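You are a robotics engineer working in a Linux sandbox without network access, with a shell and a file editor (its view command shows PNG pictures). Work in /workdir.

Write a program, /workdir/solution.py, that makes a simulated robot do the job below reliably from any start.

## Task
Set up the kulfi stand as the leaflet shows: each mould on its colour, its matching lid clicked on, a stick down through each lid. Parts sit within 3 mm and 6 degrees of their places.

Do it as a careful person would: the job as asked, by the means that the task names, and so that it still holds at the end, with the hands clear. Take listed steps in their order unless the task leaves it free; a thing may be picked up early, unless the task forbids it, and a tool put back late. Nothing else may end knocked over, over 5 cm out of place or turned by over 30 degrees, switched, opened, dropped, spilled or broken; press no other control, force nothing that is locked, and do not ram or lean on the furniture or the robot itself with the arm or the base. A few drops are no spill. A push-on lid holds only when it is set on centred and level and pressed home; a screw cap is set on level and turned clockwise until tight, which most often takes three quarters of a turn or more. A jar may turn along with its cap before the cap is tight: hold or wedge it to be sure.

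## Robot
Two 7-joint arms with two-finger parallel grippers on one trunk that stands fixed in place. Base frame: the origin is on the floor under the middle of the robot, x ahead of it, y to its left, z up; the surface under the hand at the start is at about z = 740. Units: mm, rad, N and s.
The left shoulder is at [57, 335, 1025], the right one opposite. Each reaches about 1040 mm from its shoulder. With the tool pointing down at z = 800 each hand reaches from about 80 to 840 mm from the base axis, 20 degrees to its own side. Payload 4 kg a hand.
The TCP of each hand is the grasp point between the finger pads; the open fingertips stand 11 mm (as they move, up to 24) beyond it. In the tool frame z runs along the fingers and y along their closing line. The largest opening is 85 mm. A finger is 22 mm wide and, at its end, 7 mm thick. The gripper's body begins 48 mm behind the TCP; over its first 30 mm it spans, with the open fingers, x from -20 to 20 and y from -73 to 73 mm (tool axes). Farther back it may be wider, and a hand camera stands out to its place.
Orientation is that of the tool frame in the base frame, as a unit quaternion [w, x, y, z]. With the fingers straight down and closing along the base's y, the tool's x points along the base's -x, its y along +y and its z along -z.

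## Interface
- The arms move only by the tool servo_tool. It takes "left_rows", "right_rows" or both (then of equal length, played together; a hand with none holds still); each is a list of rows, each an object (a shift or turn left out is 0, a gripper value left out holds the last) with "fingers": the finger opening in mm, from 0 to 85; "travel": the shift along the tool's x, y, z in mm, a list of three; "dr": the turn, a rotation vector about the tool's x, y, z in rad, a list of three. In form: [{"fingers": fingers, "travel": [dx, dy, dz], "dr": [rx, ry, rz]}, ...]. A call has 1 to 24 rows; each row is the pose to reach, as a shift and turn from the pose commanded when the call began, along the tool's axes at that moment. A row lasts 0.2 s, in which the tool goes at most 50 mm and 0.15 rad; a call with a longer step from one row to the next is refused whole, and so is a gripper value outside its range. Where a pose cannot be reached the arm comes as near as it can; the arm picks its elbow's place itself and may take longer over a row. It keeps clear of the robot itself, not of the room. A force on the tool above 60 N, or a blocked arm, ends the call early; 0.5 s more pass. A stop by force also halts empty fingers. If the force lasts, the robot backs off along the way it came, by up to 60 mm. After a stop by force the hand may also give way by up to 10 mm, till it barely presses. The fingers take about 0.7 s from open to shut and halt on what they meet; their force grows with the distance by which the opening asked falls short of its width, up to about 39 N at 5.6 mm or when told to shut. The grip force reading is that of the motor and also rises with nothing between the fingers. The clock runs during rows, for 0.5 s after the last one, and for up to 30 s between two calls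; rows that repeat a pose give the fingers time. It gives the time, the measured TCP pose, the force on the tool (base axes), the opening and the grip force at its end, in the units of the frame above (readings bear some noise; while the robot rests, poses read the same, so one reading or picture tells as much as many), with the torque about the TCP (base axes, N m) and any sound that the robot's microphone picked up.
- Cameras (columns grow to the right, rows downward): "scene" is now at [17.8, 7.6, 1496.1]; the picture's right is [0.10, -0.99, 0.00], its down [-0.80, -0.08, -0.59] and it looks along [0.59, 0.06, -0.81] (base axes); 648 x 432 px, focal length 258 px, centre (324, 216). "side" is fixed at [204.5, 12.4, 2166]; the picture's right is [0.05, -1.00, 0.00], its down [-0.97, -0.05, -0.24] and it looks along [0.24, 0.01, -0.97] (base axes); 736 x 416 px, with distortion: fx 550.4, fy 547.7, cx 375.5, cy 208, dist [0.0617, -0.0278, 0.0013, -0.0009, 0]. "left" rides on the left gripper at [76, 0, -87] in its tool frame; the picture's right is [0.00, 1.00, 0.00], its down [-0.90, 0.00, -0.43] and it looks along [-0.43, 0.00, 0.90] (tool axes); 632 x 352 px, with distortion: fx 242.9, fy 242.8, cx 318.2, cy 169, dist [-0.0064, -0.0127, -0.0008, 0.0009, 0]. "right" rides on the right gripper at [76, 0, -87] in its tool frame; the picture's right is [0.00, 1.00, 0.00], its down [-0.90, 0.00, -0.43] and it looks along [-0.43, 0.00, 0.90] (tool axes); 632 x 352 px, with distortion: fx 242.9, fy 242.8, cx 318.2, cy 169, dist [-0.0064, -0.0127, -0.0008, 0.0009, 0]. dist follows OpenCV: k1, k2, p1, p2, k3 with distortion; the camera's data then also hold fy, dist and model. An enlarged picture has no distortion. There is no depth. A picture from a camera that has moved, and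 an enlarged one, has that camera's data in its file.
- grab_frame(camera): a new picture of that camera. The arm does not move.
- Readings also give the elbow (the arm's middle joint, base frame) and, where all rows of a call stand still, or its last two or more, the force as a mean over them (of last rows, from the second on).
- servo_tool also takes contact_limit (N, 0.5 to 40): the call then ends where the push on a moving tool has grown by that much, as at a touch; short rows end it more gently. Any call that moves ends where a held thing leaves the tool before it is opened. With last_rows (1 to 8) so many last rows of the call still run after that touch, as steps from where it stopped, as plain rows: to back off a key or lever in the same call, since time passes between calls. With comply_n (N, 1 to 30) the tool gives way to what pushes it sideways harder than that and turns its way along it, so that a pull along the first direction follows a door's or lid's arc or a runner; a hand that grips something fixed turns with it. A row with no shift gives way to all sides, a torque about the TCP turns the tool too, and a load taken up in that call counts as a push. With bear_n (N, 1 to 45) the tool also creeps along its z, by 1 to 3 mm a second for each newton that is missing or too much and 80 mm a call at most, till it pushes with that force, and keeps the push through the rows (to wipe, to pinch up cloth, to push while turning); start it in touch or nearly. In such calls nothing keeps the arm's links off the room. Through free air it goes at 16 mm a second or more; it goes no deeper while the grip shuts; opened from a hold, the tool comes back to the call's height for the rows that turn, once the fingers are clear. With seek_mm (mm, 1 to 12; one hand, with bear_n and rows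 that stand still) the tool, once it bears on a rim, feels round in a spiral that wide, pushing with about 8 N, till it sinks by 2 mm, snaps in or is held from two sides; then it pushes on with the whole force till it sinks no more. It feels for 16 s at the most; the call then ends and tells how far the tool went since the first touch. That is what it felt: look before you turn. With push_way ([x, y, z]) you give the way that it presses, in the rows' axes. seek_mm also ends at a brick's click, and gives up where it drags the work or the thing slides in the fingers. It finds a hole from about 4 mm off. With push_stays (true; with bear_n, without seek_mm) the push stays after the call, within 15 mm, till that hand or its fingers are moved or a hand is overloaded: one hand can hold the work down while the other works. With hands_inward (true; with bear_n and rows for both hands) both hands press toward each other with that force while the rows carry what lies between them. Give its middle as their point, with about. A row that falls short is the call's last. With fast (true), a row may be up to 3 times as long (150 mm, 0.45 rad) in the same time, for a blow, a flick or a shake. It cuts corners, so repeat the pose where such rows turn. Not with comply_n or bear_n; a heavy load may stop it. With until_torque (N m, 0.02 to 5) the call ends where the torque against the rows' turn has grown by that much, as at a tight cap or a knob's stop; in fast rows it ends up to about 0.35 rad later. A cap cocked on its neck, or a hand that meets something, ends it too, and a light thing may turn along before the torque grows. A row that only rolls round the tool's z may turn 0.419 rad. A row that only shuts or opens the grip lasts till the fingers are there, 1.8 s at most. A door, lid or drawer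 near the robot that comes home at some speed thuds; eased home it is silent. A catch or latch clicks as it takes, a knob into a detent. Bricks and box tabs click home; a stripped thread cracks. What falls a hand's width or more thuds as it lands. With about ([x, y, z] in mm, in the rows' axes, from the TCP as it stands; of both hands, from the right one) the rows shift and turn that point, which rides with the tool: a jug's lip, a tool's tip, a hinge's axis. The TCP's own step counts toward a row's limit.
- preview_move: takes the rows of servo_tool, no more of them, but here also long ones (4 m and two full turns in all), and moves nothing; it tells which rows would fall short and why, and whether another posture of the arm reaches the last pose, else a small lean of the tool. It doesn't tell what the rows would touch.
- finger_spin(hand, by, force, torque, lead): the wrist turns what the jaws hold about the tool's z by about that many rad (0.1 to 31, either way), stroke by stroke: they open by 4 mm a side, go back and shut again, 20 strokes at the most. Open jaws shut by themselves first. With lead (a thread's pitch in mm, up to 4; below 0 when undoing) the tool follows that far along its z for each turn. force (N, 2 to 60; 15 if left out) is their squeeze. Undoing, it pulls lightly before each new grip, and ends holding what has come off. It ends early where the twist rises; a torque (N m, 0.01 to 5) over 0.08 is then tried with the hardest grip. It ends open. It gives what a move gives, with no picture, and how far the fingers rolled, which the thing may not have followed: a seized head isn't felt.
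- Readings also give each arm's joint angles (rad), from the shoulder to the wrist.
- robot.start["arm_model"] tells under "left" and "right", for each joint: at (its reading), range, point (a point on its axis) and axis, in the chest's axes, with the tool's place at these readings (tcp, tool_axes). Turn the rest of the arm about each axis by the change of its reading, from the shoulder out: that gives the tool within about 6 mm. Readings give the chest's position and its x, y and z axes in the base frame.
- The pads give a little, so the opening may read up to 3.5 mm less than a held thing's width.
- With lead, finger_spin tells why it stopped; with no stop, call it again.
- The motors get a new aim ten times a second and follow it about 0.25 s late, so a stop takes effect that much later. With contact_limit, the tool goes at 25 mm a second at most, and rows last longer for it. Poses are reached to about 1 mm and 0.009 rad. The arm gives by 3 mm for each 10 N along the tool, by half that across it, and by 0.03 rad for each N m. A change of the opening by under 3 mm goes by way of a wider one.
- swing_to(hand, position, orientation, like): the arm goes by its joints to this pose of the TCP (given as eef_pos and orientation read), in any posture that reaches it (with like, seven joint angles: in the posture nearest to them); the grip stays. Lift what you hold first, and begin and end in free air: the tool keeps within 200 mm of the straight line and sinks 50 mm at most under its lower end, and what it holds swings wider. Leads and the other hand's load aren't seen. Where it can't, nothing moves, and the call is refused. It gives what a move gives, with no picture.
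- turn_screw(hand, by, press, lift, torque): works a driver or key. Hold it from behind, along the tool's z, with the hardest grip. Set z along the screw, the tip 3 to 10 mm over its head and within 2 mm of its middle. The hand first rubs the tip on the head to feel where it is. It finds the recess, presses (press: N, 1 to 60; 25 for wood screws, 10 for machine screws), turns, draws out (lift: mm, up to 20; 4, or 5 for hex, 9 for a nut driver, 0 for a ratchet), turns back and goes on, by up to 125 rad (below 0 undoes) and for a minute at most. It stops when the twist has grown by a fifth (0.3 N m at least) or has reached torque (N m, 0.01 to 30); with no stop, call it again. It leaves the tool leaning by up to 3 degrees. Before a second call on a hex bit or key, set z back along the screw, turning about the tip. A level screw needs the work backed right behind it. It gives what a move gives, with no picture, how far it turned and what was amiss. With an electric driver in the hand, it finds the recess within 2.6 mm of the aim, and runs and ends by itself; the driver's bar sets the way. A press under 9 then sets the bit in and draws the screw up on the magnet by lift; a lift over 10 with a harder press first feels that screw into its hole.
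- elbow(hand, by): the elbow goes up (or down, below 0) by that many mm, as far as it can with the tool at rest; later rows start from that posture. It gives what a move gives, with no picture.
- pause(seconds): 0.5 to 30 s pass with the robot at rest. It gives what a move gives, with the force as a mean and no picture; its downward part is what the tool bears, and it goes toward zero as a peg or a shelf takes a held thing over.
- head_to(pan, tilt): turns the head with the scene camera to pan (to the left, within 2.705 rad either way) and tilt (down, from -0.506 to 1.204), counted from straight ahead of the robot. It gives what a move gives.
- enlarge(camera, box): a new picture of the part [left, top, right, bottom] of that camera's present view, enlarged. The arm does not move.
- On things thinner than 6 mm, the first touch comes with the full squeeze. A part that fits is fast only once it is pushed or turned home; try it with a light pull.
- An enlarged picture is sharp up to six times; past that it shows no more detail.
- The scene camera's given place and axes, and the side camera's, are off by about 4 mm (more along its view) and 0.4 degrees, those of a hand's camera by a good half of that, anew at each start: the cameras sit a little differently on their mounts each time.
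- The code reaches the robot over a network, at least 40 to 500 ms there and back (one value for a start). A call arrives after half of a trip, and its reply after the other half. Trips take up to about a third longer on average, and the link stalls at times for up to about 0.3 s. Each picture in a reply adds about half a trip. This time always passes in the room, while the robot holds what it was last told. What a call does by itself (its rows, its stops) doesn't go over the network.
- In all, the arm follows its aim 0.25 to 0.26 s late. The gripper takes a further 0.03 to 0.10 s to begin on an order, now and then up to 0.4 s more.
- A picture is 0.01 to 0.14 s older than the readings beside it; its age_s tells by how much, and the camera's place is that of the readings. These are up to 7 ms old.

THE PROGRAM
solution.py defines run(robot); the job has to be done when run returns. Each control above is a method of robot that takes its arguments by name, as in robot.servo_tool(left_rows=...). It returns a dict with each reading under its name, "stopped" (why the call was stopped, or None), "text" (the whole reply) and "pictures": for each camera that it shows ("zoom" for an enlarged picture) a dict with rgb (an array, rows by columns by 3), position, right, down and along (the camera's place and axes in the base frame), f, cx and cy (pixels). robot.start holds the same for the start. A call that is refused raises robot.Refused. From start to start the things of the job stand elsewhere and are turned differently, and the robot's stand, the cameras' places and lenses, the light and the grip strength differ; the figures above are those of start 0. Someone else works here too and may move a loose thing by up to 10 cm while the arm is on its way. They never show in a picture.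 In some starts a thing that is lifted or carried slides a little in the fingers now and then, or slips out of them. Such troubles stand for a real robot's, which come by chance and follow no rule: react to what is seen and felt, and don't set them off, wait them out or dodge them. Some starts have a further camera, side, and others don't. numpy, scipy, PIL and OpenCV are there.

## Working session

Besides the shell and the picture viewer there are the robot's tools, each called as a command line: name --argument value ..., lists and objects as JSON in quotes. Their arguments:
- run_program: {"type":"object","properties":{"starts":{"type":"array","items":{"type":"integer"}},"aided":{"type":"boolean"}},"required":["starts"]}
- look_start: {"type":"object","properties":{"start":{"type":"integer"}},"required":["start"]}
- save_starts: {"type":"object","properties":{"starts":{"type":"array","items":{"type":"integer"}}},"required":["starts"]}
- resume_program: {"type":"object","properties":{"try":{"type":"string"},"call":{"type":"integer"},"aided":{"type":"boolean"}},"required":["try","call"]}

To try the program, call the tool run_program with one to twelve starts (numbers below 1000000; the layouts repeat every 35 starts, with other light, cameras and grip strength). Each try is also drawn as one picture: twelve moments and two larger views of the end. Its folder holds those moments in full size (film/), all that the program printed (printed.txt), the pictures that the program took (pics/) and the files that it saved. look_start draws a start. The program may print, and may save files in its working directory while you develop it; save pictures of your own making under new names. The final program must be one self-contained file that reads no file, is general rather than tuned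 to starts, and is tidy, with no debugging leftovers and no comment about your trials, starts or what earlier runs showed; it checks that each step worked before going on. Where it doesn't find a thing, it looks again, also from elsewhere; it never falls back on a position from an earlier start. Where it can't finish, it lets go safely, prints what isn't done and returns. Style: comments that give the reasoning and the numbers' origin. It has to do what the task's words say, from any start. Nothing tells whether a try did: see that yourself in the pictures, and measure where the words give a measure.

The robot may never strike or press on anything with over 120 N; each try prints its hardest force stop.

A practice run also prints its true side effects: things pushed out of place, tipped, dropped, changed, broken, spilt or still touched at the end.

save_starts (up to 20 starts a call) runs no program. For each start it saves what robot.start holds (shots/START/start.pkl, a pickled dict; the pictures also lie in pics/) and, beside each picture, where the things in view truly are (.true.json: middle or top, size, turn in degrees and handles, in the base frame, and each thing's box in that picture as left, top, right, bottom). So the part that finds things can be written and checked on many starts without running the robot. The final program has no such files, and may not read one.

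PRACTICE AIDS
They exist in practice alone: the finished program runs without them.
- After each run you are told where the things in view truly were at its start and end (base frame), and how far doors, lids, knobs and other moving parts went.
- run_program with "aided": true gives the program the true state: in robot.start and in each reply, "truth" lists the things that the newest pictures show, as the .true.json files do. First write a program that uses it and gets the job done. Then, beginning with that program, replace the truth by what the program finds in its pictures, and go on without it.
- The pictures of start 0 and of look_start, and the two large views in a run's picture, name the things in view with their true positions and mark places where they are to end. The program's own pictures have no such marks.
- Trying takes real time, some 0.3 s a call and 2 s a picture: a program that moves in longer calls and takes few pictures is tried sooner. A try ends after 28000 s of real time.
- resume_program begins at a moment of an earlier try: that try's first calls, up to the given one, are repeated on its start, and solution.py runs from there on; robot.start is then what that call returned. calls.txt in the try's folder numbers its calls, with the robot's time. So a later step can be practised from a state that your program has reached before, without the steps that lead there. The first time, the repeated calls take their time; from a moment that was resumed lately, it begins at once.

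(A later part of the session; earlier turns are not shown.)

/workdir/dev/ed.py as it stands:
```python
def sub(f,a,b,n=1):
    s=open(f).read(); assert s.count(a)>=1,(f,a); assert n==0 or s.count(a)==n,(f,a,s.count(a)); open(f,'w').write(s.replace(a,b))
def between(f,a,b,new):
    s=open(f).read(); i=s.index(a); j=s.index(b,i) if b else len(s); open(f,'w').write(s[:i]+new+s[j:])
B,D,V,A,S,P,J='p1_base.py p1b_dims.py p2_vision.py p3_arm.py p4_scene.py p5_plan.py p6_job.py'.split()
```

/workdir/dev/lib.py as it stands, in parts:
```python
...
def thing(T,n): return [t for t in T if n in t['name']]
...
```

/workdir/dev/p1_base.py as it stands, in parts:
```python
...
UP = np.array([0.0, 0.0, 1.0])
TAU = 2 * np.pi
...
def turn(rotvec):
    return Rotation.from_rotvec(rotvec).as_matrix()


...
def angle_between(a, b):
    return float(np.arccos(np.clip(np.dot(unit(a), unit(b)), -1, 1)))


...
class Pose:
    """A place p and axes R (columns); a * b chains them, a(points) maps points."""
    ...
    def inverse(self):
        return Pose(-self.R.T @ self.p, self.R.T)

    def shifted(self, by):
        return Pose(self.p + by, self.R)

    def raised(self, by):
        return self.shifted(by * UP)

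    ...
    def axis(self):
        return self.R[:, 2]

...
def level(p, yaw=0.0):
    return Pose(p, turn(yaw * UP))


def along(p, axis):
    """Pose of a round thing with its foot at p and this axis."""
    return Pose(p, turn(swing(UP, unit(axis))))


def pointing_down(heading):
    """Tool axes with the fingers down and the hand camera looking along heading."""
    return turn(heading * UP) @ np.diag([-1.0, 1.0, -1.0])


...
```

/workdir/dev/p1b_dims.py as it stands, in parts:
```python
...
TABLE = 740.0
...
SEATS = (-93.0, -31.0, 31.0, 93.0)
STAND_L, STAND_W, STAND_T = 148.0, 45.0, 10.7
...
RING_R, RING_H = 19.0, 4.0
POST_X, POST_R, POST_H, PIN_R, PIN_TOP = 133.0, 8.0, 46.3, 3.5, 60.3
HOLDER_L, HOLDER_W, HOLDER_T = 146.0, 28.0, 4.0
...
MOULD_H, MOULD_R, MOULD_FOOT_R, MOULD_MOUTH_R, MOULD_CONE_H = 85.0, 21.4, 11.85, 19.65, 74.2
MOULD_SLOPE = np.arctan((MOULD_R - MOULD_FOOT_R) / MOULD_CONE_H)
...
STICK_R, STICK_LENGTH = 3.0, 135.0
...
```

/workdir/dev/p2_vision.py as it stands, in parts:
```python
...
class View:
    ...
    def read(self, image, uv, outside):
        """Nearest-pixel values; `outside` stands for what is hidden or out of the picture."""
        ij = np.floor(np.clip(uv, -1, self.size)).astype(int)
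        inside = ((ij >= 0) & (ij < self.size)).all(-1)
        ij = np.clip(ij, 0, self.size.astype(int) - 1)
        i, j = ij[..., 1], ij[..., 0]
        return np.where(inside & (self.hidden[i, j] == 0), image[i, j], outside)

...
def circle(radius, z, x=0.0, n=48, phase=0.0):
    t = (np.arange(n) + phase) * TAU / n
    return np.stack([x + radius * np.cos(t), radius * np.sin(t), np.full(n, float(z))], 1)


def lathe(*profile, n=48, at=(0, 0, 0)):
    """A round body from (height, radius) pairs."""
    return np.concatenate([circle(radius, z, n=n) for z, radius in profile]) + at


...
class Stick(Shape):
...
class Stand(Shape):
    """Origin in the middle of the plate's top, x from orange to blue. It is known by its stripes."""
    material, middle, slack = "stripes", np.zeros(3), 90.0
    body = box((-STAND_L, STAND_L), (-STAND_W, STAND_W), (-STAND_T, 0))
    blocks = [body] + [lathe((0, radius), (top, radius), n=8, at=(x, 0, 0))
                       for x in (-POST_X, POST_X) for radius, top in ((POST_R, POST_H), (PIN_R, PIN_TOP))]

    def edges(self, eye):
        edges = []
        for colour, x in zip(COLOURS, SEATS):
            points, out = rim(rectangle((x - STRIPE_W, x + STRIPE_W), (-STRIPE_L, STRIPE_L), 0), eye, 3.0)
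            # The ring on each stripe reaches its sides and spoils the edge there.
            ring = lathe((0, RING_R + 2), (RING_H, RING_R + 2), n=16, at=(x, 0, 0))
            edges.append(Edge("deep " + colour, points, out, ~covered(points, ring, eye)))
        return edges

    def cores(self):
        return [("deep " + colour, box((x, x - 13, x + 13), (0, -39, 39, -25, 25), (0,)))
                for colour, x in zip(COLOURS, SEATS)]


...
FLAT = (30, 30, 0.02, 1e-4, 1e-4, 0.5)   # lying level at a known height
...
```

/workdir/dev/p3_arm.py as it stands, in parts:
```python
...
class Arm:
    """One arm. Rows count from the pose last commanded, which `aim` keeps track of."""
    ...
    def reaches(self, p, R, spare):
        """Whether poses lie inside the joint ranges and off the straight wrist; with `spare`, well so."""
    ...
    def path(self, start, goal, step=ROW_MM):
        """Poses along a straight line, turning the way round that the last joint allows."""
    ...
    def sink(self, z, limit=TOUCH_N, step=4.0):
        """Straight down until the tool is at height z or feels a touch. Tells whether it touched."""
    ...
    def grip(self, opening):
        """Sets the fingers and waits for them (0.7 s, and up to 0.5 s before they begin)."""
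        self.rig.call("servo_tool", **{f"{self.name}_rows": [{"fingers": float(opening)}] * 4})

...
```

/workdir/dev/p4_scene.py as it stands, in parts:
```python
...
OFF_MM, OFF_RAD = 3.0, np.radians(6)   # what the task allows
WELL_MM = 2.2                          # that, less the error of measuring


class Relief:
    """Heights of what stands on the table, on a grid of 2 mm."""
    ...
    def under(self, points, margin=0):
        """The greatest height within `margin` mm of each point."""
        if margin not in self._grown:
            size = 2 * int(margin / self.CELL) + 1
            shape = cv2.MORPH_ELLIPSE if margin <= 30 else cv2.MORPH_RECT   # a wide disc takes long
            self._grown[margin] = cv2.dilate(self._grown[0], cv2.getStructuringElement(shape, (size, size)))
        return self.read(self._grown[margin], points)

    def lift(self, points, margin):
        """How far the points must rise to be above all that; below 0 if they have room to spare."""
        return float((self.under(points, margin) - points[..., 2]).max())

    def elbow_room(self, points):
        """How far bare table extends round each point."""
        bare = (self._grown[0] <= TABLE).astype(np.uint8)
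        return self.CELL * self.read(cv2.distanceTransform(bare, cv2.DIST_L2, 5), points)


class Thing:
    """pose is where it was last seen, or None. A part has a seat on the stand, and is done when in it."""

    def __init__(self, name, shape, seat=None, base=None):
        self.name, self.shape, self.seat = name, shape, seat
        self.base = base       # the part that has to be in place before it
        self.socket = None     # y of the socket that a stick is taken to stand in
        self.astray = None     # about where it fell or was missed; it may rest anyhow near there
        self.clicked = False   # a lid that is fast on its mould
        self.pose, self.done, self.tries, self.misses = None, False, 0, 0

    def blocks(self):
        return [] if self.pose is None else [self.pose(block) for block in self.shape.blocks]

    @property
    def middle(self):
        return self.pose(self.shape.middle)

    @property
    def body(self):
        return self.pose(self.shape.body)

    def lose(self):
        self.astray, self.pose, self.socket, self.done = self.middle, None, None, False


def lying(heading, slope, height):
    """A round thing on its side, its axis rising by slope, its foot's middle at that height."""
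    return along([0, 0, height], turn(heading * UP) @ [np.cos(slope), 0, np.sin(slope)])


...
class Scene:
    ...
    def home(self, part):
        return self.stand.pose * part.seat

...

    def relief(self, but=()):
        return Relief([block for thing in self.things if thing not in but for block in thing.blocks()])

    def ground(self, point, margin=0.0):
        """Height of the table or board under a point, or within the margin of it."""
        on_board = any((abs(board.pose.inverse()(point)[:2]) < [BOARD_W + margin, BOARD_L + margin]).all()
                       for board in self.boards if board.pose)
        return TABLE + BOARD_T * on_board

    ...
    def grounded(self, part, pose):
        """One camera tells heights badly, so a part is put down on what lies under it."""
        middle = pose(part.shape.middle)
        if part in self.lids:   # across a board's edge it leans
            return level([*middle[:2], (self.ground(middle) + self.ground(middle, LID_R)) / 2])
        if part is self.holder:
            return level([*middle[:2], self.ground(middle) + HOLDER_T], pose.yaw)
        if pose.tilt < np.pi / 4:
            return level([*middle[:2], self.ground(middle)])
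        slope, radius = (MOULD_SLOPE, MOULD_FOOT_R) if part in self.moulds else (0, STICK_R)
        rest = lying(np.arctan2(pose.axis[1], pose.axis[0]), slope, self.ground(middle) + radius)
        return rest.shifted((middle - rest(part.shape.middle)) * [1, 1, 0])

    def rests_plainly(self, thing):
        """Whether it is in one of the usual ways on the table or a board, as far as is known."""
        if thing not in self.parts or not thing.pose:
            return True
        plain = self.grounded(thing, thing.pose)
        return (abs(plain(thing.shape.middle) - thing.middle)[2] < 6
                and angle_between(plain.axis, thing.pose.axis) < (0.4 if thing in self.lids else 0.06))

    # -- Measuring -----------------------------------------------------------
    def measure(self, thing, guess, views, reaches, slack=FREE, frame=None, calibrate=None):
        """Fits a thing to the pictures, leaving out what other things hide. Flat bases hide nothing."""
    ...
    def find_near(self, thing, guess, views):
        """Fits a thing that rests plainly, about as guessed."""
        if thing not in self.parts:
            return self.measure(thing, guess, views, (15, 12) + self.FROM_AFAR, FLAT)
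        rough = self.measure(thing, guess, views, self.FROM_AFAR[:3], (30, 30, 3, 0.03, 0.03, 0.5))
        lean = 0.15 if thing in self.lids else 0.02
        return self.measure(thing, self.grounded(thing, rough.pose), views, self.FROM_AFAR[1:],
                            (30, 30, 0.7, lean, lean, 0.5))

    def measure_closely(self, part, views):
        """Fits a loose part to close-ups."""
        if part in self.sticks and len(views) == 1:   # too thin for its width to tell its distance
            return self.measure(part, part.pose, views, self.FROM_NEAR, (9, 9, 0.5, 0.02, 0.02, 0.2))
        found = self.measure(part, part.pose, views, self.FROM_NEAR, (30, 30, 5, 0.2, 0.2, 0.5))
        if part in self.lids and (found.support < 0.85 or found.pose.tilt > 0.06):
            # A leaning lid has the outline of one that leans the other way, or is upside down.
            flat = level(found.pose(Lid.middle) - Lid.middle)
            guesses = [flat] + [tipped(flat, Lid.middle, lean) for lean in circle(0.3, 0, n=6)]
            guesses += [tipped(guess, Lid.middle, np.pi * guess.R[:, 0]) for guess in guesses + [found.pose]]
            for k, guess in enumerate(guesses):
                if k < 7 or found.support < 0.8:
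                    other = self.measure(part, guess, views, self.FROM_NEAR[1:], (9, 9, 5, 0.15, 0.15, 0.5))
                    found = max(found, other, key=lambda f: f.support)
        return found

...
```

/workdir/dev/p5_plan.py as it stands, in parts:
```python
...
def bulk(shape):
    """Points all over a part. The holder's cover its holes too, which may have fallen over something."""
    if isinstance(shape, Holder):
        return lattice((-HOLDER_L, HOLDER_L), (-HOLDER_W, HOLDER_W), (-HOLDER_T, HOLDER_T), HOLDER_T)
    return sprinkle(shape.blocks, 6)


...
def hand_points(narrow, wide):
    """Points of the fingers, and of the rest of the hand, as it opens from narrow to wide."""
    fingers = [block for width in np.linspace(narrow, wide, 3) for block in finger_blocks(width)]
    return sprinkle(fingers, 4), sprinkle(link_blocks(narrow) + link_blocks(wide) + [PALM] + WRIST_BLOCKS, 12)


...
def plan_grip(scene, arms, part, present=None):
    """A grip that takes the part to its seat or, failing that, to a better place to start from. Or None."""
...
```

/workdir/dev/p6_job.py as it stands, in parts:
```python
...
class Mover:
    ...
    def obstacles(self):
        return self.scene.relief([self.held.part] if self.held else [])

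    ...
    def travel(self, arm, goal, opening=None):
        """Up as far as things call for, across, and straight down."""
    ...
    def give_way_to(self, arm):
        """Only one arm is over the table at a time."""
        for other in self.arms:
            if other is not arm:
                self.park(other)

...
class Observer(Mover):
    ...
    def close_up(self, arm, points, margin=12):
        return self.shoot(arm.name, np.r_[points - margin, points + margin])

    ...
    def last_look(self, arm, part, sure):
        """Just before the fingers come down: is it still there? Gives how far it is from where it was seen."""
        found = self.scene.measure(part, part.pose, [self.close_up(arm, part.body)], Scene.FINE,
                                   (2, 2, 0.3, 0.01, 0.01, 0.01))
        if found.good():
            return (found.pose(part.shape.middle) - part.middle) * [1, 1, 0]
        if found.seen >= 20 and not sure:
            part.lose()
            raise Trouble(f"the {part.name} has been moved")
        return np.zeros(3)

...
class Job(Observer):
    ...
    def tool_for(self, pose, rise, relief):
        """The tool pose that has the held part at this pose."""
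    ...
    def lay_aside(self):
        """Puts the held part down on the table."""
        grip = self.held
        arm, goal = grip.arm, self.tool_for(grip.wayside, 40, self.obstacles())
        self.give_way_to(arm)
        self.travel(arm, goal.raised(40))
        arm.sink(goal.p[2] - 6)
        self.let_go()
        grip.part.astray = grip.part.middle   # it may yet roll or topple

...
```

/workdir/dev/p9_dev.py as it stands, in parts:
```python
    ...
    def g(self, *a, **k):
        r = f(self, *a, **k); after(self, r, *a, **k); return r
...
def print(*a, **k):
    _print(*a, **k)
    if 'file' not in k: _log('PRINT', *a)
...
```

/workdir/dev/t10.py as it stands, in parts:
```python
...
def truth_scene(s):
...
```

```bash
cd /workdir/dev; python3 - <<'E'
from ed import *
sub(S,'''        slope, radius = (MOULD_SLOPE, MOULD_FOOT_R) if part in self.moulds else (0, STICK_R)
        rest = lying(np.arctan2(pose.axis[1], pose.axis[0]), slope, self.ground(middle) + radius)
        return rest.shifted((middle - rest(part.shape.middle)) * [1, 1, 0])
''','''        heading = np.arctan2(pose.axis[1], pose.axis[0])
        if part in self.sticks:
            return self.draped(part, middle, heading)
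        rest = lying(heading, MOULD_SLOPE, self.ground(middle) + MOULD_FOOT_R)
        return rest.shifted((middle - rest(part.shape.middle)) * [1, 1, 0])

    def draped(self, stick, middle, heading):
        """A lying stick rests on the low things under it, with its middle as far down as they let it."""
        low = Relief([block for thing in self.things if thing is not stick
                      for block in thing.blocks() if block[:, 2].max() < TABLE + POST_H])
        reach, slopes = np.linspace(-1, 1, 68) * STICK_LENGTH / 2, np.linspace(-0.4, 0.4, 161)
        heights = low.under(middle + reach[:, None] * lying(heading, 0, 0).axis)
        middles = (heights - slopes[:, None] * reach).max(1) + STICK_R
        rest = lying(heading, np.arctan(slopes[middles.argmin()]), 0)
        return rest.shifted([*middle[:2], middles.min()] - rest(Stick.middle))
''')
sub(S,'''        return (abs(plain(thing.shape.middle) - thing.middle)[2] < 6
                and angle_between(plain.axis, thing.pose.axis) < (0.4 if thing in self.lids else 0.06))
''','''        lean = 0.4 if thing in self.lids else 0.11 if thing in self.sticks else 0.06
        return abs(plain(thing.shape.middle) - thing.middle)[2] < 6 and angle_between(plain.axis, thing.pose.axis) < lean
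''')
sub(S,'''        lean = 0.15 if thing in self.lids else 0.02
        return self.measure(thing, self.grounded(thing, rough.pose), views, self.FROM_AFAR[1:],
                            (30, 30, 0.7, lean, lean, 0.5))
''','''        height, lean = (0.7, 0.15) if thing in self.lids else (0.02, 1e-4) if thing in self.sticks else (0.7, 0.02)
        return self.measure(thing, self.grounded(thing, rough.pose), views, self.FROM_AFAR[1:],
                            (30, 30, height, lean, lean, 0.5))
''')
sub(S,'''        if part in self.sticks and len(views) == 1:   # too thin for its width to tell its distance
            return self.measure(part, part.pose, views, self.FROM_NEAR, (9, 9, 0.5, 0.02, 0.02, 0.2))
''','''        if part in self.sticks:   # too thin for its width to tell its distance
            slack = FLAT if abs(part.pose.axis[2]) < 0.5 else (9, 9, 0.5, 0.02, 0.02, 0.2)
            return self.measure(part, part.pose, views, self.FROM_NEAR, slack)
''')
sub(J,'''        found = self.scene.measure(part, part.pose, [self.close_up(arm, part.body)], Scene.FINE,
                                   (2, 2, 0.3, 0.01, 0.01, 0.01))''','''        found = self.scene.measure(part, part.pose, [self.close_up(arm, part.body)], Scene.FINE,
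                                   (2, 2, 0.3, 0.01, 0.01, 0.01))''')
sub(J,'''self.tool_for(grip.wayside, 40, self.obstacles())
        self.give_way_to(arm)
        self.travel(arm, goal.raised(40))
        arm.sink(goal.p[2] - 6)
''','''self.tool_for(grip.wayside.raised(3), 40, self.obstacles())
        self.give_way_to(arm)
        self.travel(arm, goal.raised(40))
        arm.sink(goal.p[2] - 9)
''')
E
cat > t12.py <<'E'
# random resting poses near the stand: is there a plan?
from t10 import *
import sys
arms=[Arm(FakeRig,n) for n in('left','right')]
def case(seed,kind):
    r=np.random.default_rng(seed); s=int(r.integers(20)); S=truth_scene(s)
    step={'holder':0,'mould':1,'lid':2,'stick':3}[kind]
    for st in S.steps[:step]:
        for p in st: p.done=True; p.pose=S.home(p); p.socket=None
    order=list(r.permutation(len(S.steps[step]))); k=int(r.integers(len(order)))
    for i in order[:k]: p=S.steps[step][i]; p.done=True; p.pose=S.home(p)
    part=S.steps[step][order[k]]; part.socket=None
    others=[b for t in S.things if t is not part for b in t.blocks()]
    hulls=[ConvexHull(b).equations for b in others]
    for _ in range(2000):
        at=S.stand.pose([r.uniform(-220,220),r.normal(0,70),0]); h=r.uniform(0,TAU)
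        if r.random()<.5: h=S.stand.pose.yaw+r.normal(0,.2)+np.pi*r.integers(2)
        on=(abs(S.stand.pose.inverse()(at)[:2])<[STAND_L,STAND_W]).all(); z=TABLE+STAND_T if on else S.ground(at)
        if kind=='stick': pose=S.draped(part,at,h)
        else:
            if kind=='mould': pose=lying(h,MOULD_SLOPE,z+MOULD_FOOT_R)
            elif kind=='holder': pose=level([0,0,z+HOLDER_T],h)
            else: pose=[level([0,0,z]),along([0,0,z+17],[np.cos(h)*.34,np.sin(h)*.34,-.94])][r.integers(2)]
            pose=pose.shifted((at-pose(part.shape.middle))*[1,1,0])
        pts=pose(bulk(part.shape))
        if not any(((pts@e[:,:3].T+e[:,3]).max(1)<-1.2).any() for e in hulls): break
    part.pose=pose
    return s,S,part
if __name__=='__main__':
    kind=sys.argv[1]; n=[0,0,0,0]
    for seed in range(int(sys.argv[2]),int(sys.argv[3])):
        s,S,part=case(seed,kind); t=time.time(); g=plan_grip(S,arms,part)
        sh=None
        if not g and 'plan_shove' in globals(): sh=plan_shove(S,arms,part)
        n[2 if sh else 3 if not g else 1 if g.wayside else 0]+=1
        if not g or time.time()-t>15:
            q=S.stand.pose.inverse()*part.pose
            print(seed,'layout',s,'yaw %.0f'%np.degrees(S.stand.pose.yaw),'rel',q(part.shape.middle).round(),(q.R[:,0] if kind=='holder' else q.axis),'grip' if g else 'SHOVE' if sh else 'NONE','%.0fs'%(time.time()-t),flush=True)
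    print(kind,'direct, detour, shove, none',n)
E
(timeout 550 python3 t12.py stick 0 60 > /tmp/s.txt &  timeout 550 python3 t12.py lid 0 50 > /tmp/l.txt; wait); cat /tmp/s.txt /tmp/l.txt
```

```text
3 layout 16 yaw -90 rel [ 36. -32.   3.] [-1.    0.05 -0.  ] NONE 1s
20 layout 17 yaw -90 rel [10. 29.  3.] [ 0.98 -0.18  0.  ] NONE 1s
24 layout 7 yaw -12 rel [45. 26.  3.] [ 0.99 -0.17  0.  ] NONE 1s
31 layout 10 yaw -90 rel [-12.  54.  -8.] [-1.   -0.05  0.  ] NONE 1s
37 layout 3 yaw -90 rel [89. 67.  0.] [-0.31 -0.95  0.11] NONE 1s
38 layout 4 yaw -90 rel [59. 19.  3.] [-0.25  0.97 -0.  ] NONE 1s
48 layout 2 yaw -20 rel [86. 11.  3.] [ 0.87 -0.49 -0.  ] NONE 1s
49 layout 0 yaw 174 rel [54.  8.  3.] [-0.98 -0.19  0.  ] NONE 1s
59 layout 15 yaw 12 rel [-54. -66.  -8.] [ 0.98 -0.22  0.  ] NONE 1s
stick direct, detour, shove, none [17, 34, 0, 9]
0 layout 17 yaw -90 rel [-88.  73.   1.] [-0.34  0.05 -0.94] NONE 3s
7 layout 18 yaw 0 rel [-121.  -32.    6.] [0. 0. 1.] NONE 16s
8 layout 14 yaw -34 rel [65. 25.  6.] [0. 0. 1.] NONE 15s
11 layout 2 yaw -20 rel [-207.  -21.    1.] [-0.34  0.   -0.94] NONE 3s
14 layout 3 yaw -90 rel [95. 72.  1.] [ 0.15 -0.31 -0.94] NONE 2s
23 layout 0 yaw 174 rel [193.   6.   1.] [-0.33 -0.09 -0.94] NONE 2s
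30 layout 2 yaw -20 rel [-178.  -37.    1.] [ 0.34 -0.02 -0.94] NONE 2s
36 layout 7 yaw -12 rel [-43.  78.   1.] [-0.33 -0.09 -0.94] NONE 3s
46 layout 10 yaw -90 rel [130.  37.   6.] [0. 0. 1.] NONE 12s
lid direct, detour, shove, none [21, 20, 0, 9]
```

```bash
cd /workdir/dev; python3 - <<'E'
from ed import *
sub(V,'''    blocks = [body] + [lathe((0, radius), (top, radius), n=8, at=(x, 0, 0))
                       for x in (-POST_X, POST_X) for radius, top in ((POST_R, POST_H), (PIN_R, PIN_TOP))]
''','''    blocks = [body] + [lathe((0, radius), (top, radius), n=12, at=(x, 0, 0))
                       for places, radius, top in ((SEATS, RING_R, RING_H), ((-POST_X, POST_X), POST_R, POST_H),
                                                   ((-POST_X, POST_X), PIN_R, PIN_TOP)) for x in places]
''')
sub(S,'''class Thing:
''','''class Solids:
    """Convex blocks as they are: unlike a relief, they leave room under the holder."""
    NEAR = 10.0

    def __init__(self, blocks):
        self.blocks = [(block.min(0) - self.NEAR, block.max(0) + self.NEAR, ConvexHull(block).equations)
                       for block in blocks]

    def room(self, points):
        """About the least distance from the points to the blocks, if less than NEAR; below 0 within one."""
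        room = self.NEAR
        for low, high, planes in self.blocks:
            near = points[((points > low) & (points < high)).all(1)]
            room = (near @ planes[:, :3].T + planes[:, 3]).max(1).min(initial=room)
        return room


class Thing:
''')
sub(S,'''    def relief(self, but=()):
        return Relief([block for thing in self.things if thing not in but for block in thing.blocks()])
''','''    def blocks(self, but=(), tops=(0, np.inf)):
        """Of all things but these, the blocks whose tops are within that range of heights."""
        return [block for thing in self.things if thing not in but for block in thing.blocks()
                if tops[0] <= block[:, 2].max() < tops[1]]

    def relief(self, but=()):
        return Relief(self.blocks(but))

    def is_roofed(self, part):
        """Whether a part lies under something, so that it can't be lifted."""
        return part.body[:, 2].max() < LOW and self.relief([part]).lift(part.pose(part.shape.core), 0) > POST_H
''')
sub(S,'''        low = Relief([block for thing in self.things if thing is not stick
                      for block in thing.blocks() if block[:, 2].max() < TABLE + POST_H])
''','''        low = Relief(self.blocks([stick], (0, LOW)))
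''')
sub(S,'''WELL_MM = 2.2                          # that, less the error of measuring
''','''WELL_MM = 2.2                          # that, less the error of measuring
LOW = TABLE + STAND_T + POST_H - 1     # what is no higher can get under the holder
''')
s=open(P).read()
s+='''

def plan_drag(scene, arms, part):
    """For a part that no grip gets at: shut fingers come down just behind it, or else on it, and draw it
    into the open. Gives the arm, the tool's pose as it touches, and the stroke; or None."""
    fingers, body = hand_points(0, 0)
    own, low, high = Relief(part.blocks()), Relief(scene.blocks([part], (0, LOW))), Relief(scene.blocks([part], (LOW, np.inf)))
    solids, overhead = Solids(scene.blocks([part])), Solids(scene.blocks([part], (LOW, np.inf)))
    points = part.pose(bulk(part.shape)) + 2 * UP
    rolls = part is not scene.holder and abs(part.pose.axis[2]) < 0.7
    first = np.arctan2(*part.pose.axis[1::-1]) if rolls else scene.stand.pose.yaw
    options = []
    for heading in first + np.arange(12) * TAU / 12:
        lane = level(part.middle * [1, 1, 0], heading)
        way, (along_lane, across, _) = lane.R[:, 0], lane.inverse()(points).T
        free = [solids.room(points + way * length) > min(0, solids.room(points) - 0.5) for length in range(10, 71, 10)]
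        stroke = 10 * (free + [False]).index(False) * way
        if np.linalg.norm(stroke) < 25:
            continue
        gain = np.minimum(high.elbow_room(points + stroke), 90).mean() - high.elbow_room(points).mean()
        x, y = np.meshgrid(np.arange(along_lane.min() - 30, along_lane.max(), 2.0), np.linspace(-0.8, 0.8, 9) * across.max())
        spots = lane(np.stack([x, y, 0 * x], -1))
        for lean, back_to_front in itertools.product((0, 20, 35, 50, 60, -35, -55), (0, np.pi)):
            R = turn(np.radians(lean) * lane.R[:, 1]) @ pointing_down(heading + back_to_front)
            tips = fingers @ R.T
            edge = tips[tips[:, 2] < tips[:, 2].min() + 0.1].mean(0)
            # The heights of the fingers' lowest edge at which they touch the part, and what is round it.
            tips = spots[:, :, None] + tips - edge
            on_part, on_ground = ((relief.under(tips) - tips[..., 2]).max(-1) for relief in (own, low))
            height = np.maximum(on_part, on_ground)
            bite = np.max([np.roll(on_part, -k, 1) for k in range(1, 5)], 0) - height
            on_top = np.min([np.roll(on_part, k, 1) for k in range(-3, 4)], 0) > on_ground + 3
            # What is pressed from above and drawn sideways only rolls out from under the fingers.
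            cost = np.where(bite > 2.5, 1.5 - 0.3 * np.minimum(bite, 5), np.inf)
            cost = np.minimum(cost, np.where(on_top, 2 + 9 * rolls * abs(np.sin(heading - first)), np.inf))
            cost += 4 * abs(y) / np.ptp(points[:, :2], axis=0).max() + 0.02 * abs(lean) - 0.1 * gain
            options += [(cost[k], Pose(spots[k] + height[k] * UP - edge, R), stroke)
                        for k in zip(*np.nonzero(np.isfinite(cost))) if gain > 5]

    def has_room(pose):
        return (low.lift(pose(body), 4) < -5 and overhead.room(pose(fingers)) > 2 and overhead.room(pose(body)) > 6)

    for _, start, stroke in sorted(options, key=lambda option: option[0]):
        poses = [start, start.raised(4), drawn_back(start), start.shifted(stroke / 2), start.shifted(stroke)]
        for arm in sorted(arms, key=lambda arm: np.linalg.norm(start.p - arm.shoulder)):
            if all(arm.reaches(pose.p, pose.R, True) for pose in poses):
                if all(has_room(pose) for pose in poses):
                    return arm, start, stroke
                break
    return None


def drawn_back(pose):
    """Where the fingers are out from under the holder, at any lean with which they get under it."""
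    return pose.shifted(4 * UP - 70 * pose.axis)
'''
open(P,'w').write(s)
sub('t12.py',"g=plan_grip(S,arms,part)\n","g=None if S.is_roofed(part) else plan_grip(S,arms,part)\n")
sub('t12.py',"'plan_shove' in globals(): sh=plan_shove(","'plan_drag' in globals(): sh=plan_drag(")
sub('t12.py',"'%.0fs'%(time.time()-t),flush","'%.0fs'%(time.time()-t),S.is_roofed(part),*((sh[0].name,(S.stand.pose.inverse()*sh[1])([0,0,25]).round(),(S.stand.pose.inverse()*sh[1]).axis,sh[2]@S.stand.pose.R) if sh else ()),flush")
E
(timeout 550 python3 t12.py stick 0 100 > /tmp/s.txt 2>&1 &  timeout 550 python3 t12.py lid 0 50 > /tmp/l.txt 2>&1; wait); cat /tmp/s.txt /tmp/l.txt
```

```text
3 layout 16 yaw -90 rel [ 36. -32.   3.] [-1.    0.05 -0.  ] NONE 18s False
7 layout 18 yaw 0 rel [-121.  -32.    3.] [-0.96 -0.26  0.  ] SHOVE 2s True right [-164.  -27.    9.] [-0.2   0.74 -0.64] [ 18.54 -67.5    0.  ]
11 layout 2 yaw -20 rel [-207.  -21.   -2.] [-1.    0.01 -0.08] SHOVE 3s True right [-221.  -12.    6.] [-0.5  -0.28 -0.82] [-61.01 -34.32   0.  ]
14 layout 3 yaw -90 rel [158. -25.  -0.] [ 0.3  -0.95 -0.1 ] SHOVE 2s True left [182. -47.  -2.] [ 0.  0. -1.] [ 51.54 -47.37   0.  ]
20 layout 17 yaw -90 rel [10. 29.  3.] [ 0.98 -0.18  0.  ] NONE 16s True
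21 layout 6 yaw 8 rel [-181.   -3.   -0.] [-0.97  0.21 -0.1 ] SHOVE 2s True left [-190.   19.   -2.] [ 0.07  0.33 -0.94] [-15.04 -68.36   0.  ]
24 layout 7 yaw -12 rel [45. 26.  5.] [ 0.99 -0.17  0.03] SHOVE 4s True left [ 3. 18. 16.] [-0.14 -0.85 -0.5 ] [11.58 69.04  0.  ]
31 layout 10 yaw -90 rel [-12.  54.  -8.] [-1.   -0.05  0.  ] NONE 5s False
32 layout 17 yaw -90 rel [-78. -46.   3.] [0.17 0.97 0.15] SHOVE 2s True left [-101.  -66.   -5.] [ 0.  0. -1.] [ 23.95 -65.78   0.  ]
34 layout 1 yaw -90 rel [ -7. -15.   5.] [0.68 0.73 0.06] SHOVE 5s True right [-31. -40.  19.] [ 0.39  0.42 -0.82] [-47.69 -51.24   0.  ]
37 layout 3 yaw -90 rel [89. 67.  0.] [-0.31 -0.95  0.11] NONE 2s True
38 layout 4 yaw -90 rel [59. 19.  3.] [-0.25  0.97 -0.  ] NONE 18s True
45 layout 18 yaw 0 rel [ 42. -62.   0.] [-0.47 -0.87 -0.12] SHOVE 1s True right [ 27. -55.   0.] [ 0.  0. -1.] [  2.03 -69.97   0.  ]
46 layout 10 yaw -90 rel [ 54. -82.  -1.] [-0.51  0.86  0.09] SHOVE 2s True left [ 61. -60.  -3.] [ 0.  0. -1.] [  0.71 -70.     0.  ]
48 layout 2 yaw -20 rel [12. 29.  3.] [-1.   -0.07 -0.  ] SHOVE 6s True left [11. 25. 15.] [-0.38 -0.78 -0.5 ] [30.69 62.91  0.  ]
51 layout 7 yaw -12 rel [-122.  -23.    3.] [-0.  1. -0.] SHOVE 2s True right [-122.  -55.    6.] [ 0.  0. -1.] [  0.02 -70.     0.  ]
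59 layout 15 yaw 12 rel [-54. -66.  -8.] [ 0.98 -0.22  0.  ] SHOVE 2s False right [-37. -53.  -5.] [ 0.12  0.56 -0.82] [-15.13 -68.35   0.  ]
64 layout 10 yaw -90 rel [-154.  -26.    3.] [-0.49 -0.87 -0.  ] NONE 0s True
71 layout 19 yaw -90 rel [59. 35.  3.] [-0.28  0.96  0.  ] SHOVE 21s True right [39. 75.  6.] [ 0.  0. -1.] [-21.75  20.66   0.  ]
74 layout 3 yaw -90 rel [ 74. -61.  -8.] [-1.   -0.04 -0.  ] SHOVE 2s False left [ 74. -46.  -2.] [-0.02  0.57 -0.82] [  2.46 -69.96   0.  ]
75 layout 13 yaw -90 rel [81. 36.  3.] [ 1.    0.01 -0.  ] SHOVE 16s False right [130.  36.  15.] [-0.87 -0.01 -0.5 ] [70.    0.66  0.  ]
76 layout 11 yaw 174 rel [97. 75. -0.] [ 0.45 -0.88  0.1 ] SHOVE 2s True right [89. 56. -0.] [ 0.  0. -1.] [ 3.42 69.92  0.  ]
77 layout 1 yaw -90 rel [-73.  46.   3.] [-0.63 -0.76  0.15] SHOVE 1s True left [-77.  66.   5.] [ 0.  0. -1.] [11.61 69.03  0.  ]
80 layout 18 yaw 0 rel [ 42. -82.  -1.] [0.16 0.98 0.1 ] SHOVE 2s True right [ 29. -49.   2.] [-0.12  0.32 -0.94] [ 24.66 -65.51   0.  ]
83 layout 14 yaw -34 rel [-85. -72.  -1.] [-0.54  0.83  0.1 ] SHOVE 2s True left [-98. -86. -11.] [ 0.  0. -1.] [  3.8 -69.9   0. ]
85 layout 14 yaw -34 rel [-142.  -24.    3.] [ 0.08  1.   -0.  ] SHOVE 9s True left [-161.  -51.   -1.] [-0.15  0.31 -0.94] [ 29.99 -63.25   0.  ]
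88 layout 10 yaw -90 rel [ 83. -28.   3.] [-0.99  0.1   0.  ] SHOVE 9s True right [136. -33.  14.] [-0.76  0.08 -0.64] [69.64 -7.11  0.  ]
89 layout 17 yaw -90 rel [-211.   66.    2.] [ 0.58  0.81 -0.  ] SHOVE 12s False left [-214.   65.   15.] [ 0.79  0.36 -0.5 ] [-45.53 -20.66   0.  ]
90 layout 13 yaw -90 rel [-36. -22.   6.] [-0.71  0.7   0.1 ] SHOVE 4s True left [ -1. -58.  20.] [-0.24  0.24 -0.94] [ 49.62 -49.38   0.  ]
92 layout 8 yaw 172 rel [-73. -29.   3.] [-1.    0.01  0.  ] NONE 13s True
93 layout 19 yaw -90 rel [-29.  40.   4.] [-0.35  0.93 -0.12] SHOVE 1s True left [-55.  60.   3.] [ 0.  0. -1.] [11.64 69.03  0.  ]
95 layout 8 yaw 172 rel [-53. -36.   3.] [1.   0.05 0.  ] SHOVE 4s False left [-94. -24.  12.] [-0.04  0.86 -0.5 ] [  3.58 -69.91   0.  ]
96 layout 16 yaw -90 rel [ -4. -29.   3.] [-0.98 -0.2  -0.  ] SHOVE 3s True left [ 36. -73.  -1.] [-0.82  0.27 -0.5 ] [ 66.42 -22.09   0.  ]
98 layout 6 yaw 8 rel [-92.  30.   3.] [0.99 0.12 0.  ] SHOVE 12s True left [-79.  29.  14.] [-0.3  -0.7  -0.64] [27.62 64.32  0.  ]
stick direct, detour, shove, none [15, 51, 27, 7]
0 layout 17 yaw -90 rel [-88.  73.   1.] [-0.34  0.05 -0.94] SHOVE 6s False left [-90.  74.  15.] [ 0.  0. -1.] [-60.62  35.     0.  ]
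7 layout 18 yaw 0 rel [-121.  -32.    6.] [0. 0. 1.] SHOVE 3s True right [-121.  -36.   22.] [ 0.    0.34 -0.94] [ -0. -70.   0.]
8 layout 14 yaw -34 rel [65. 25.  6.] [0. 0. 1.] SHOVE 4s True left [65. 32. 21.] [-0.   -0.57 -0.82] [ 0. 70.  0.]
11 layout 2 yaw -20 rel [-207.  -21.    1.] [-0.34  0.   -0.94] SHOVE 5s False right [-202.   24.  -11.] [ 0.  0. -1.] [  0. -70.   0.]
14 layout 3 yaw -90 rel [95. 72.  1.] [ 0.15 -0.31 -0.94] SHOVE 5s False left [85. 71. 15.] [ 0.  0. -1.] [-60.62  35.     0.  ]
23 layout 0 yaw 174 rel [193.   6.   1.] [-0.33 -0.09 -0.94] SHOVE 6s False right [179.  41.  11.] [ 0.  0. -1.] [ 35.   -60.62   0.  ]
30 layout 2 yaw -20 rel [-178.  -37.    1.] [ 0.34 -0.02 -0.94] SHOVE 5s False right [-189.    0.   -6.] [ 0.  0. -1.] [  0. -70.   0.]
36 layout 7 yaw -12 rel [-43.  78.   1.] [-0.33 -0.09 -0.94] SHOVE 3s False left [-77.  58.  11.] [-0.3  -0.17 -0.94] [60.62 35.    0.  ]
46 layout 10 yaw -90 rel [130.  37.   6.] [0. 0. 1.] SHOVE 16s False left [115.  56.  12.] [ 0.  0. -1.] [ 0. 70.  0.]
lid direct, detour, shove, none [21, 20, 9, 0]
```

```bash
cd /workdir/dev; python3 - <<'E'
from ed import *
between(P,'def plan_drag(',None,'''# ---------------------------------------------------------------------------
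# Dragging a part that no grip gets at
# ---------------------------------------------------------------------------

def drawn_back(pose):
    """Where the fingers are out from under the holder, at any lean with which they get under it."""
    return pose.shifted(4 * UP - 70 * pose.axis)


def strokes_for(scene, part, lane):
    """(way in the lane's axes, stroke, gain in room) for the ways in which a part can slide into the open."""
    solids, tall = Solids(scene.blocks([part])), Relief(scene.blocks([part], (LOW, np.inf)))
    points = part.pose(bulk(part.shape)) + 2 * UP
    tight = min(0, solids.room(points) - 0.5)
    for way in circle(1, 0, n=12):
        free = list(itertools.takewhile(lambda stroke: solids.room(points + stroke) > tight,
                                        np.arange(0, 141, 10)[:, None] * (lane.R @ way)))
        rooms = [np.minimum(tall.elbow_room(points + stroke), 70).mean() - 0.5 * k for k, stroke in enumerate(free)]
        if max(rooms) > rooms[0] + 3:
            yield way, free[np.argmax(rooms)], max(rooms) - rooms[0]


def plan_drag(scene, arms, part):
    """Shut fingers come down just behind the part, or else on it, and draw it along.

    Gives the arm, the tool's pose as it touches, and the stroke; or None."""
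    fingers, body = hand_points(0, 0)
    own, low = Relief(part.blocks()), Relief(scene.blocks([part], (0, LOW)))
    overhead = Solids(scene.blocks([part], (LOW, np.inf)))
    rolls = part is not scene.holder and abs(part.pose.axis[2]) < 0.7
    lane = level(part.middle * [1, 1, 0], np.arctan2(*part.pose.axis[1::-1]) if rolls else part.pose.yaw)
    strokes = list(strokes_for(scene, part, lane))
    size = abs(lane.inverse()(part.body)).max(0)[:2]
    x, y = np.meshgrid(*(Relief.CELL * np.arange(-n, n + 1) for n in (size + 24) // Relief.CELL))
    spots, options = lane(np.stack([x, y, 0 * x], -1)), []

    def near(heights, way, steps):
        return [np.roll(heights, -(k * way[1::-1]).round().astype(int), (0, 1)) for k in steps]

    for lean, toward, quarter in itertools.product((0, 0.35, 0.6, 0.85, 1.05), np.arange(12) * TAU / 12, range(4)):
        R = level([0, 0, 0], lane.yaw + toward).R @ turn([0, lean, 0]) @ pointing_down(quarter * TAU / 4)
        if (quarter and not lean) or not strokes or not any(arm.reaches(part.middle, R, False) for arm in arms):
            continue
        tips = fingers @ R.T
        edge = tips[tips[:, 2] < tips[:, 2].min() + 0.1].mean(0)
        # The heights of the fingers' lowest edge at which they touch the part, and what is round it.
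        tips = spots[:, :, None] + tips[tips[:, 2] < edge[2] + np.ptp(part.body[:, 2]) + 12] - edge
        on_part, on_ground = ((relief.under(tips) - tips[..., 2]).max(-1) for relief in (own, low))
        height = np.maximum(on_part, on_ground)
        for way, stroke, gain in strokes:
            bite = np.max(near(on_part, way, range(1, 4)), 0) - height
            on_top = np.min(near(on_part, way, range(-3, 4)), 0) > np.maximum(on_ground + 3, on_part - 0.5)
            # A round thing that is drawn sideways rolls out from under fingers that are on it or lean over it.
            rolling = rolls * abs(way[1])
            cost = np.minimum(np.where(bite > 2.5, 1.5 - 0.3 * np.minimum(bite, 5) + 2 * rolling * lean, np.inf),
                              np.where(on_top, 1.5 + 9 * rolling, np.inf))
            cost += 2 * abs(x * way[1] - y * way[0]) / (size @ abs(way[1::-1]) + 4) + lean - 0.1 * gain
            for first in range(0, x.shape[1], 8):   # the best in each 16 mm along the part
                i, j = np.unravel_index(cost[:, first:first + 8].argmin(), cost[:, first:first + 8].shape)
                k = i, first + j
                if np.isfinite(cost[k]):
                    options.append((cost[k], Pose(spots[k] + height[k] * UP - edge, R), stroke))

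    def has_room(pose):
        return overhead.room(pose(body)) > 5 and overhead.room(pose(fingers)) > 2 and low.lift(pose(body), 4) < -5

    for _, start, stroke in sorted(options, key=lambda option: option[0]):
        poses = [start.shifted(stroke * t) for t in np.linspace(0, 1, 6)] + [start.raised(4), drawn_back(start)]
        if all(has_room(pose) for pose in poses) and all(low.lift(pose(fingers), 0) < 1.5 for pose in poses):
            for arm in sorted(arms, key=lambda arm: np.linalg.norm(start.p - arm.shoulder)):
                if all(arm.reaches(pose.p, pose.R, True) for pose in poses):
                    return arm, start, stroke
    return None
''')
E
(timeout 570 python3 t12.py stick 0 50 > /tmp/s.txt 2>&1 &  timeout 570 python3 t12.py stick 50 100 > /tmp/l.txt 2>&1; wait); cat /tmp/s.txt /tmp/l.txt
```

```text
3 layout 16 yaw -90 rel [ 36. -32.   3.] [-1.    0.05 -0.  ] SHOVE 8s False right [ 71. -47.  -2.] [ 0.02  0.34 -0.94] [109.45 -70.15   0.  ]
7 layout 18 yaw 0 rel [-121.  -32.    3.] [-0.96 -0.26  0.  ] SHOVE 6s True left [-151.  -59.  -11.] [ 0.  0. -1.] [-84.32 -85.38   0.  ]
11 layout 2 yaw -20 rel [-207.  -21.   -2.] [-1.    0.01 -0.08] SHOVE 8s True right [-195.   -1.  -11.] [ 0.  0. -1.] [ -0.9  -79.99   0.  ]
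14 layout 3 yaw -90 rel [158. -25.  -0.] [ 0.3  -0.95 -0.1 ] SHOVE 11s True right [ 184. -118.   -8.] [-0.07 -0.33 -0.94] [  41.89 -133.59    0.  ]
20 layout 17 yaw -90 rel [10. 29.  3.] [ 0.98 -0.18  0.  ] NONE 15s True
21 layout 6 yaw 8 rel [-181.   -3.   -0.] [-0.97  0.21 -0.1 ] SHOVE 7s True left [-176.   16.  -11.] [ 0.  0. -1.] [-19.34 -87.9    0.  ]
24 layout 7 yaw -12 rel [45. 26.  5.] [ 0.99 -0.17  0.03] SHOVE 10s True left [36. 47. -0.] [ 0.26 -0.7  -0.66] [-27.99  74.95   0.  ]
31 layout 10 yaw -90 rel [-12.  54.  -8.] [-1.   -0.05  0.  ] SHOVE 6s False left [  3.  73. -11.] [ 0.  0. -1.] [75.38 49.18  0.  ]
32 layout 17 yaw -90 rel [-78. -46.   3.] [0.17 0.97 0.15] SHOVE 11s True left [-66. -80.   5.] [ 0.  0. -1.] [  44.47 -122.16    0.  ]
34 layout 1 yaw -90 rel [ -7. -15.   5.] [0.68 0.73 0.06] SHOVE 9s True left [-75. -83.  -8.] [-0.33 -0.1  -0.94] [ -95.37 -102.49    0.  ]
37 layout 3 yaw -90 rel [89. 67.  0.] [-0.31 -0.95  0.11] NONE 0s True
38 layout 4 yaw -90 rel [59. 19.  3.] [-0.25  0.97 -0.  ] SHOVE 10s True left [ 68. -57.  -4.] [-0.08  0.33 -0.94] [  34.41 -135.7     0.  ]
45 layout 18 yaw 0 rel [ 42. -62.   0.] [-0.47 -0.87 -0.12] SHOVE 10s True right [ 42. -95.   0.] [ 0.  0. -1.] [  2.9  -99.96   0.  ]
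46 layout 10 yaw -90 rel [ 54. -82.  -1.] [-0.51  0.86  0.09] SHOVE 10s True left [  53. -105.   -3.] [ 0.  0. -1.] [  0.81 -80.     0.  ]
48 layout 2 yaw -20 rel [12. 29.  3.] [-1.   -0.07 -0.  ] SHOVE 8s True left [73. 49. -2.] [ 0.02 -0.34 -0.94] [116.07  78.27   0.  ]
stick direct, detour, shove, none [7, 28, 13, 2]
51 layout 7 yaw -12 rel [-122.  -23.    3.] [-0.  1. -0.] SHOVE 6s True right [-122. -123.   -7.] [ 0.   -0.34 -0.94] [   0.04 -140.      0.  ]
59 layout 15 yaw 12 rel [-54. -66.  -8.] [ 0.98 -0.22  0.  ] SHOVE 7s False right [-88. -72. -11.] [ 0.  0. -1.] [-95.36 -30.1    0.  ]
64 layout 10 yaw -90 rel [-154.  -26.    3.] [-0.49 -0.87 -0.  ] SHOVE 6s True left [-197.  -91.    2.] [-0.34 -0.   -0.94] [ -9.84 -17.41   0.  ]
71 layout 19 yaw -90 rel [59. 35.  3.] [-0.28  0.96  0.  ] SHOVE 7s True right [37. 68. -5.] [ 0.  0. -1.] [-21.75  20.66   0.  ]
74 layout 3 yaw -90 rel [ 74. -61.  -8.] [-1.   -0.04 -0.  ] SHOVE 6s False left [ 49. -75. -11.] [ 0.  0. -1.] [-67.83 -42.41   0.  ]
75 layout 13 yaw -90 rel [81. 36.  3.] [ 1.    0.01 -0.  ] SHOVE 12s False right [158.  20.  -5.] [-0.56 -0.01 -0.83] [-0.66 70.    0.  ]
76 layout 11 yaw 174 rel [97. 75. -0.] [ 0.45 -0.88  0.1 ] SHOVE 9s True left [ 99. 107.  -2.] [ 0.  0. -1.] [ 4.39 89.89  0.  ]
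77 layout 1 yaw -90 rel [-73.  46.   3.] [-0.63 -0.76  0.15] SHOVE 11s True left [-70.  75.   5.] [ 0.  0. -1.] [ 9.95 59.17  0.  ]
80 layout 18 yaw 0 rel [ 42. -82.  -1.] [0.16 0.98 0.1 ] SHOVE 9s True right [  53. -113.   -3.] [ 0.  0. -1.] [ 31.71 -84.23   0.  ]
83 layout 14 yaw -34 rel [-85. -72.  -1.] [-0.54  0.83  0.1 ] SHOVE 10s True left [-73. -60.  -2.] [ 0.  0. -1.] [-40.7  -80.27   0.  ]
85 layout 14 yaw -34 rel [-142.  -24.    3.] [ 0.08  1.   -0.  ] SHOVE 6s True right [-160.  -51.   -5.] [ 0.  0. -1.] [ -73.89 -106.96    0.  ]
88 layout 10 yaw -90 rel [ 83. -28.   3.] [-0.99  0.1   0.  ] SHOVE 9s True left [136. -63.  -8.] [-0.31 -0.14 -0.94] [ 36.86 -82.11   0.  ]
89 layout 17 yaw -90 rel [-211.   66.    2.] [ 0.58  0.81 -0.  ] SHOVE 6s False left [-246.    5.    8.] [ 0.28 -0.2  -0.94] [ -81.48 -113.85    0.  ]
90 layout 13 yaw -90 rel [-36. -22.   6.] [-0.71  0.7   0.1 ] SHOVE 8s True left [ 26. -79.  -8.] [-0.09  0.33 -0.94] [ 99.24 -98.75   0.  ]
92 layout 8 yaw 172 rel [-73. -29.   3.] [-1.    0.01  0.  ] SHOVE 18s True left [-127.  -21.   14.] [ 0.01  0.75 -0.66] [-90.     0.68   0.  ]
93 layout 19 yaw -90 rel [-29.  40.   4.] [-0.35  0.93 -0.12] SHOVE 10s True left [-58. 133.  -7.] [ 0.06  0.34 -0.94] [-6.98 18.74  0.  ]
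95 layout 8 yaw 172 rel [-53. -36.   3.] [1.   0.05 0.  ] SHOVE 7s False left [-98. -54.  -3.] [-0.02  0.34 -0.94] [-92.32 -59.81   0.  ]
96 layout 16 yaw -90 rel [ -4. -29.   3.] [-0.98 -0.2  -0.  ] SHOVE 6s True right [-58. -56.  -2.] [-0.23  0.26 -0.94] [-97.2  -86.32   0.  ]
98 layout 6 yaw 8 rel [-92.  30.   3.] [0.99 0.12 0.  ] SHOVE 7s True left [-65.  50.  -2.] [-0.14 -0.32 -0.94] [104.14  77.81   0.  ]
stick direct, detour, shove, none [8, 23, 19, 0]
```

```bash
cd /workdir/dev; cat > /tmp/d.py <<'E'
import sys; sys.path.insert(0,'/workdir/dev')
from t12 import *
print(np.roll(np.arange(12).reshape(3,4), np.array([-1,-1]), (0,1)))
s,S,part=case(31,'stick')
lane = level(part.middle * [1, 1, 0], np.arctan2(*part.pose.axis[1::-1]))
for w,st,g in strokes_for(S,part,lane): print(w,st,st@S.stand.pose.R,g)
a,start,stroke=plan_drag(S,arms,part); print(lane.inverse()(start([0,0,25])), stroke@lane.R)
E
python3 /tmp/d.py; python3 -c "import numpy; print(numpy.__version__)"
```

```text
[[ 5  6  7  4]
 [ 9 10 11  8]
 [ 1  2  3  0]]
[-1.  0.  0.] [   7.08 -129.81    0.  ] [129.81   7.08   0.  ] 6.7477264
[-0.87 -0.5   0.  ] [ 49.18 -75.38   0.  ] [75.38 49.18  0.  ] 38.87255
[-0.5  -0.87  0.  ] [ 53.52 -27.13   0.  ] [27.13 53.52  0.  ] 40.52941
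[-0. -1.  0.] [49.93  2.72  0.  ] [-2.72 49.93  0.  ] 40.87255
[ 0.5  -0.87  0.  ] [50.25 32.79  0.  ] [-32.79  50.25   0.  ] 40.45098
[ 0.87 -0.5   0.  ] [40.69 80.28  0.  ] [-80.28  40.69   0.  ] 36.307907
[-16.   -18.   739.78] [-77.94 -45.     0.  ]
2.3.5
```

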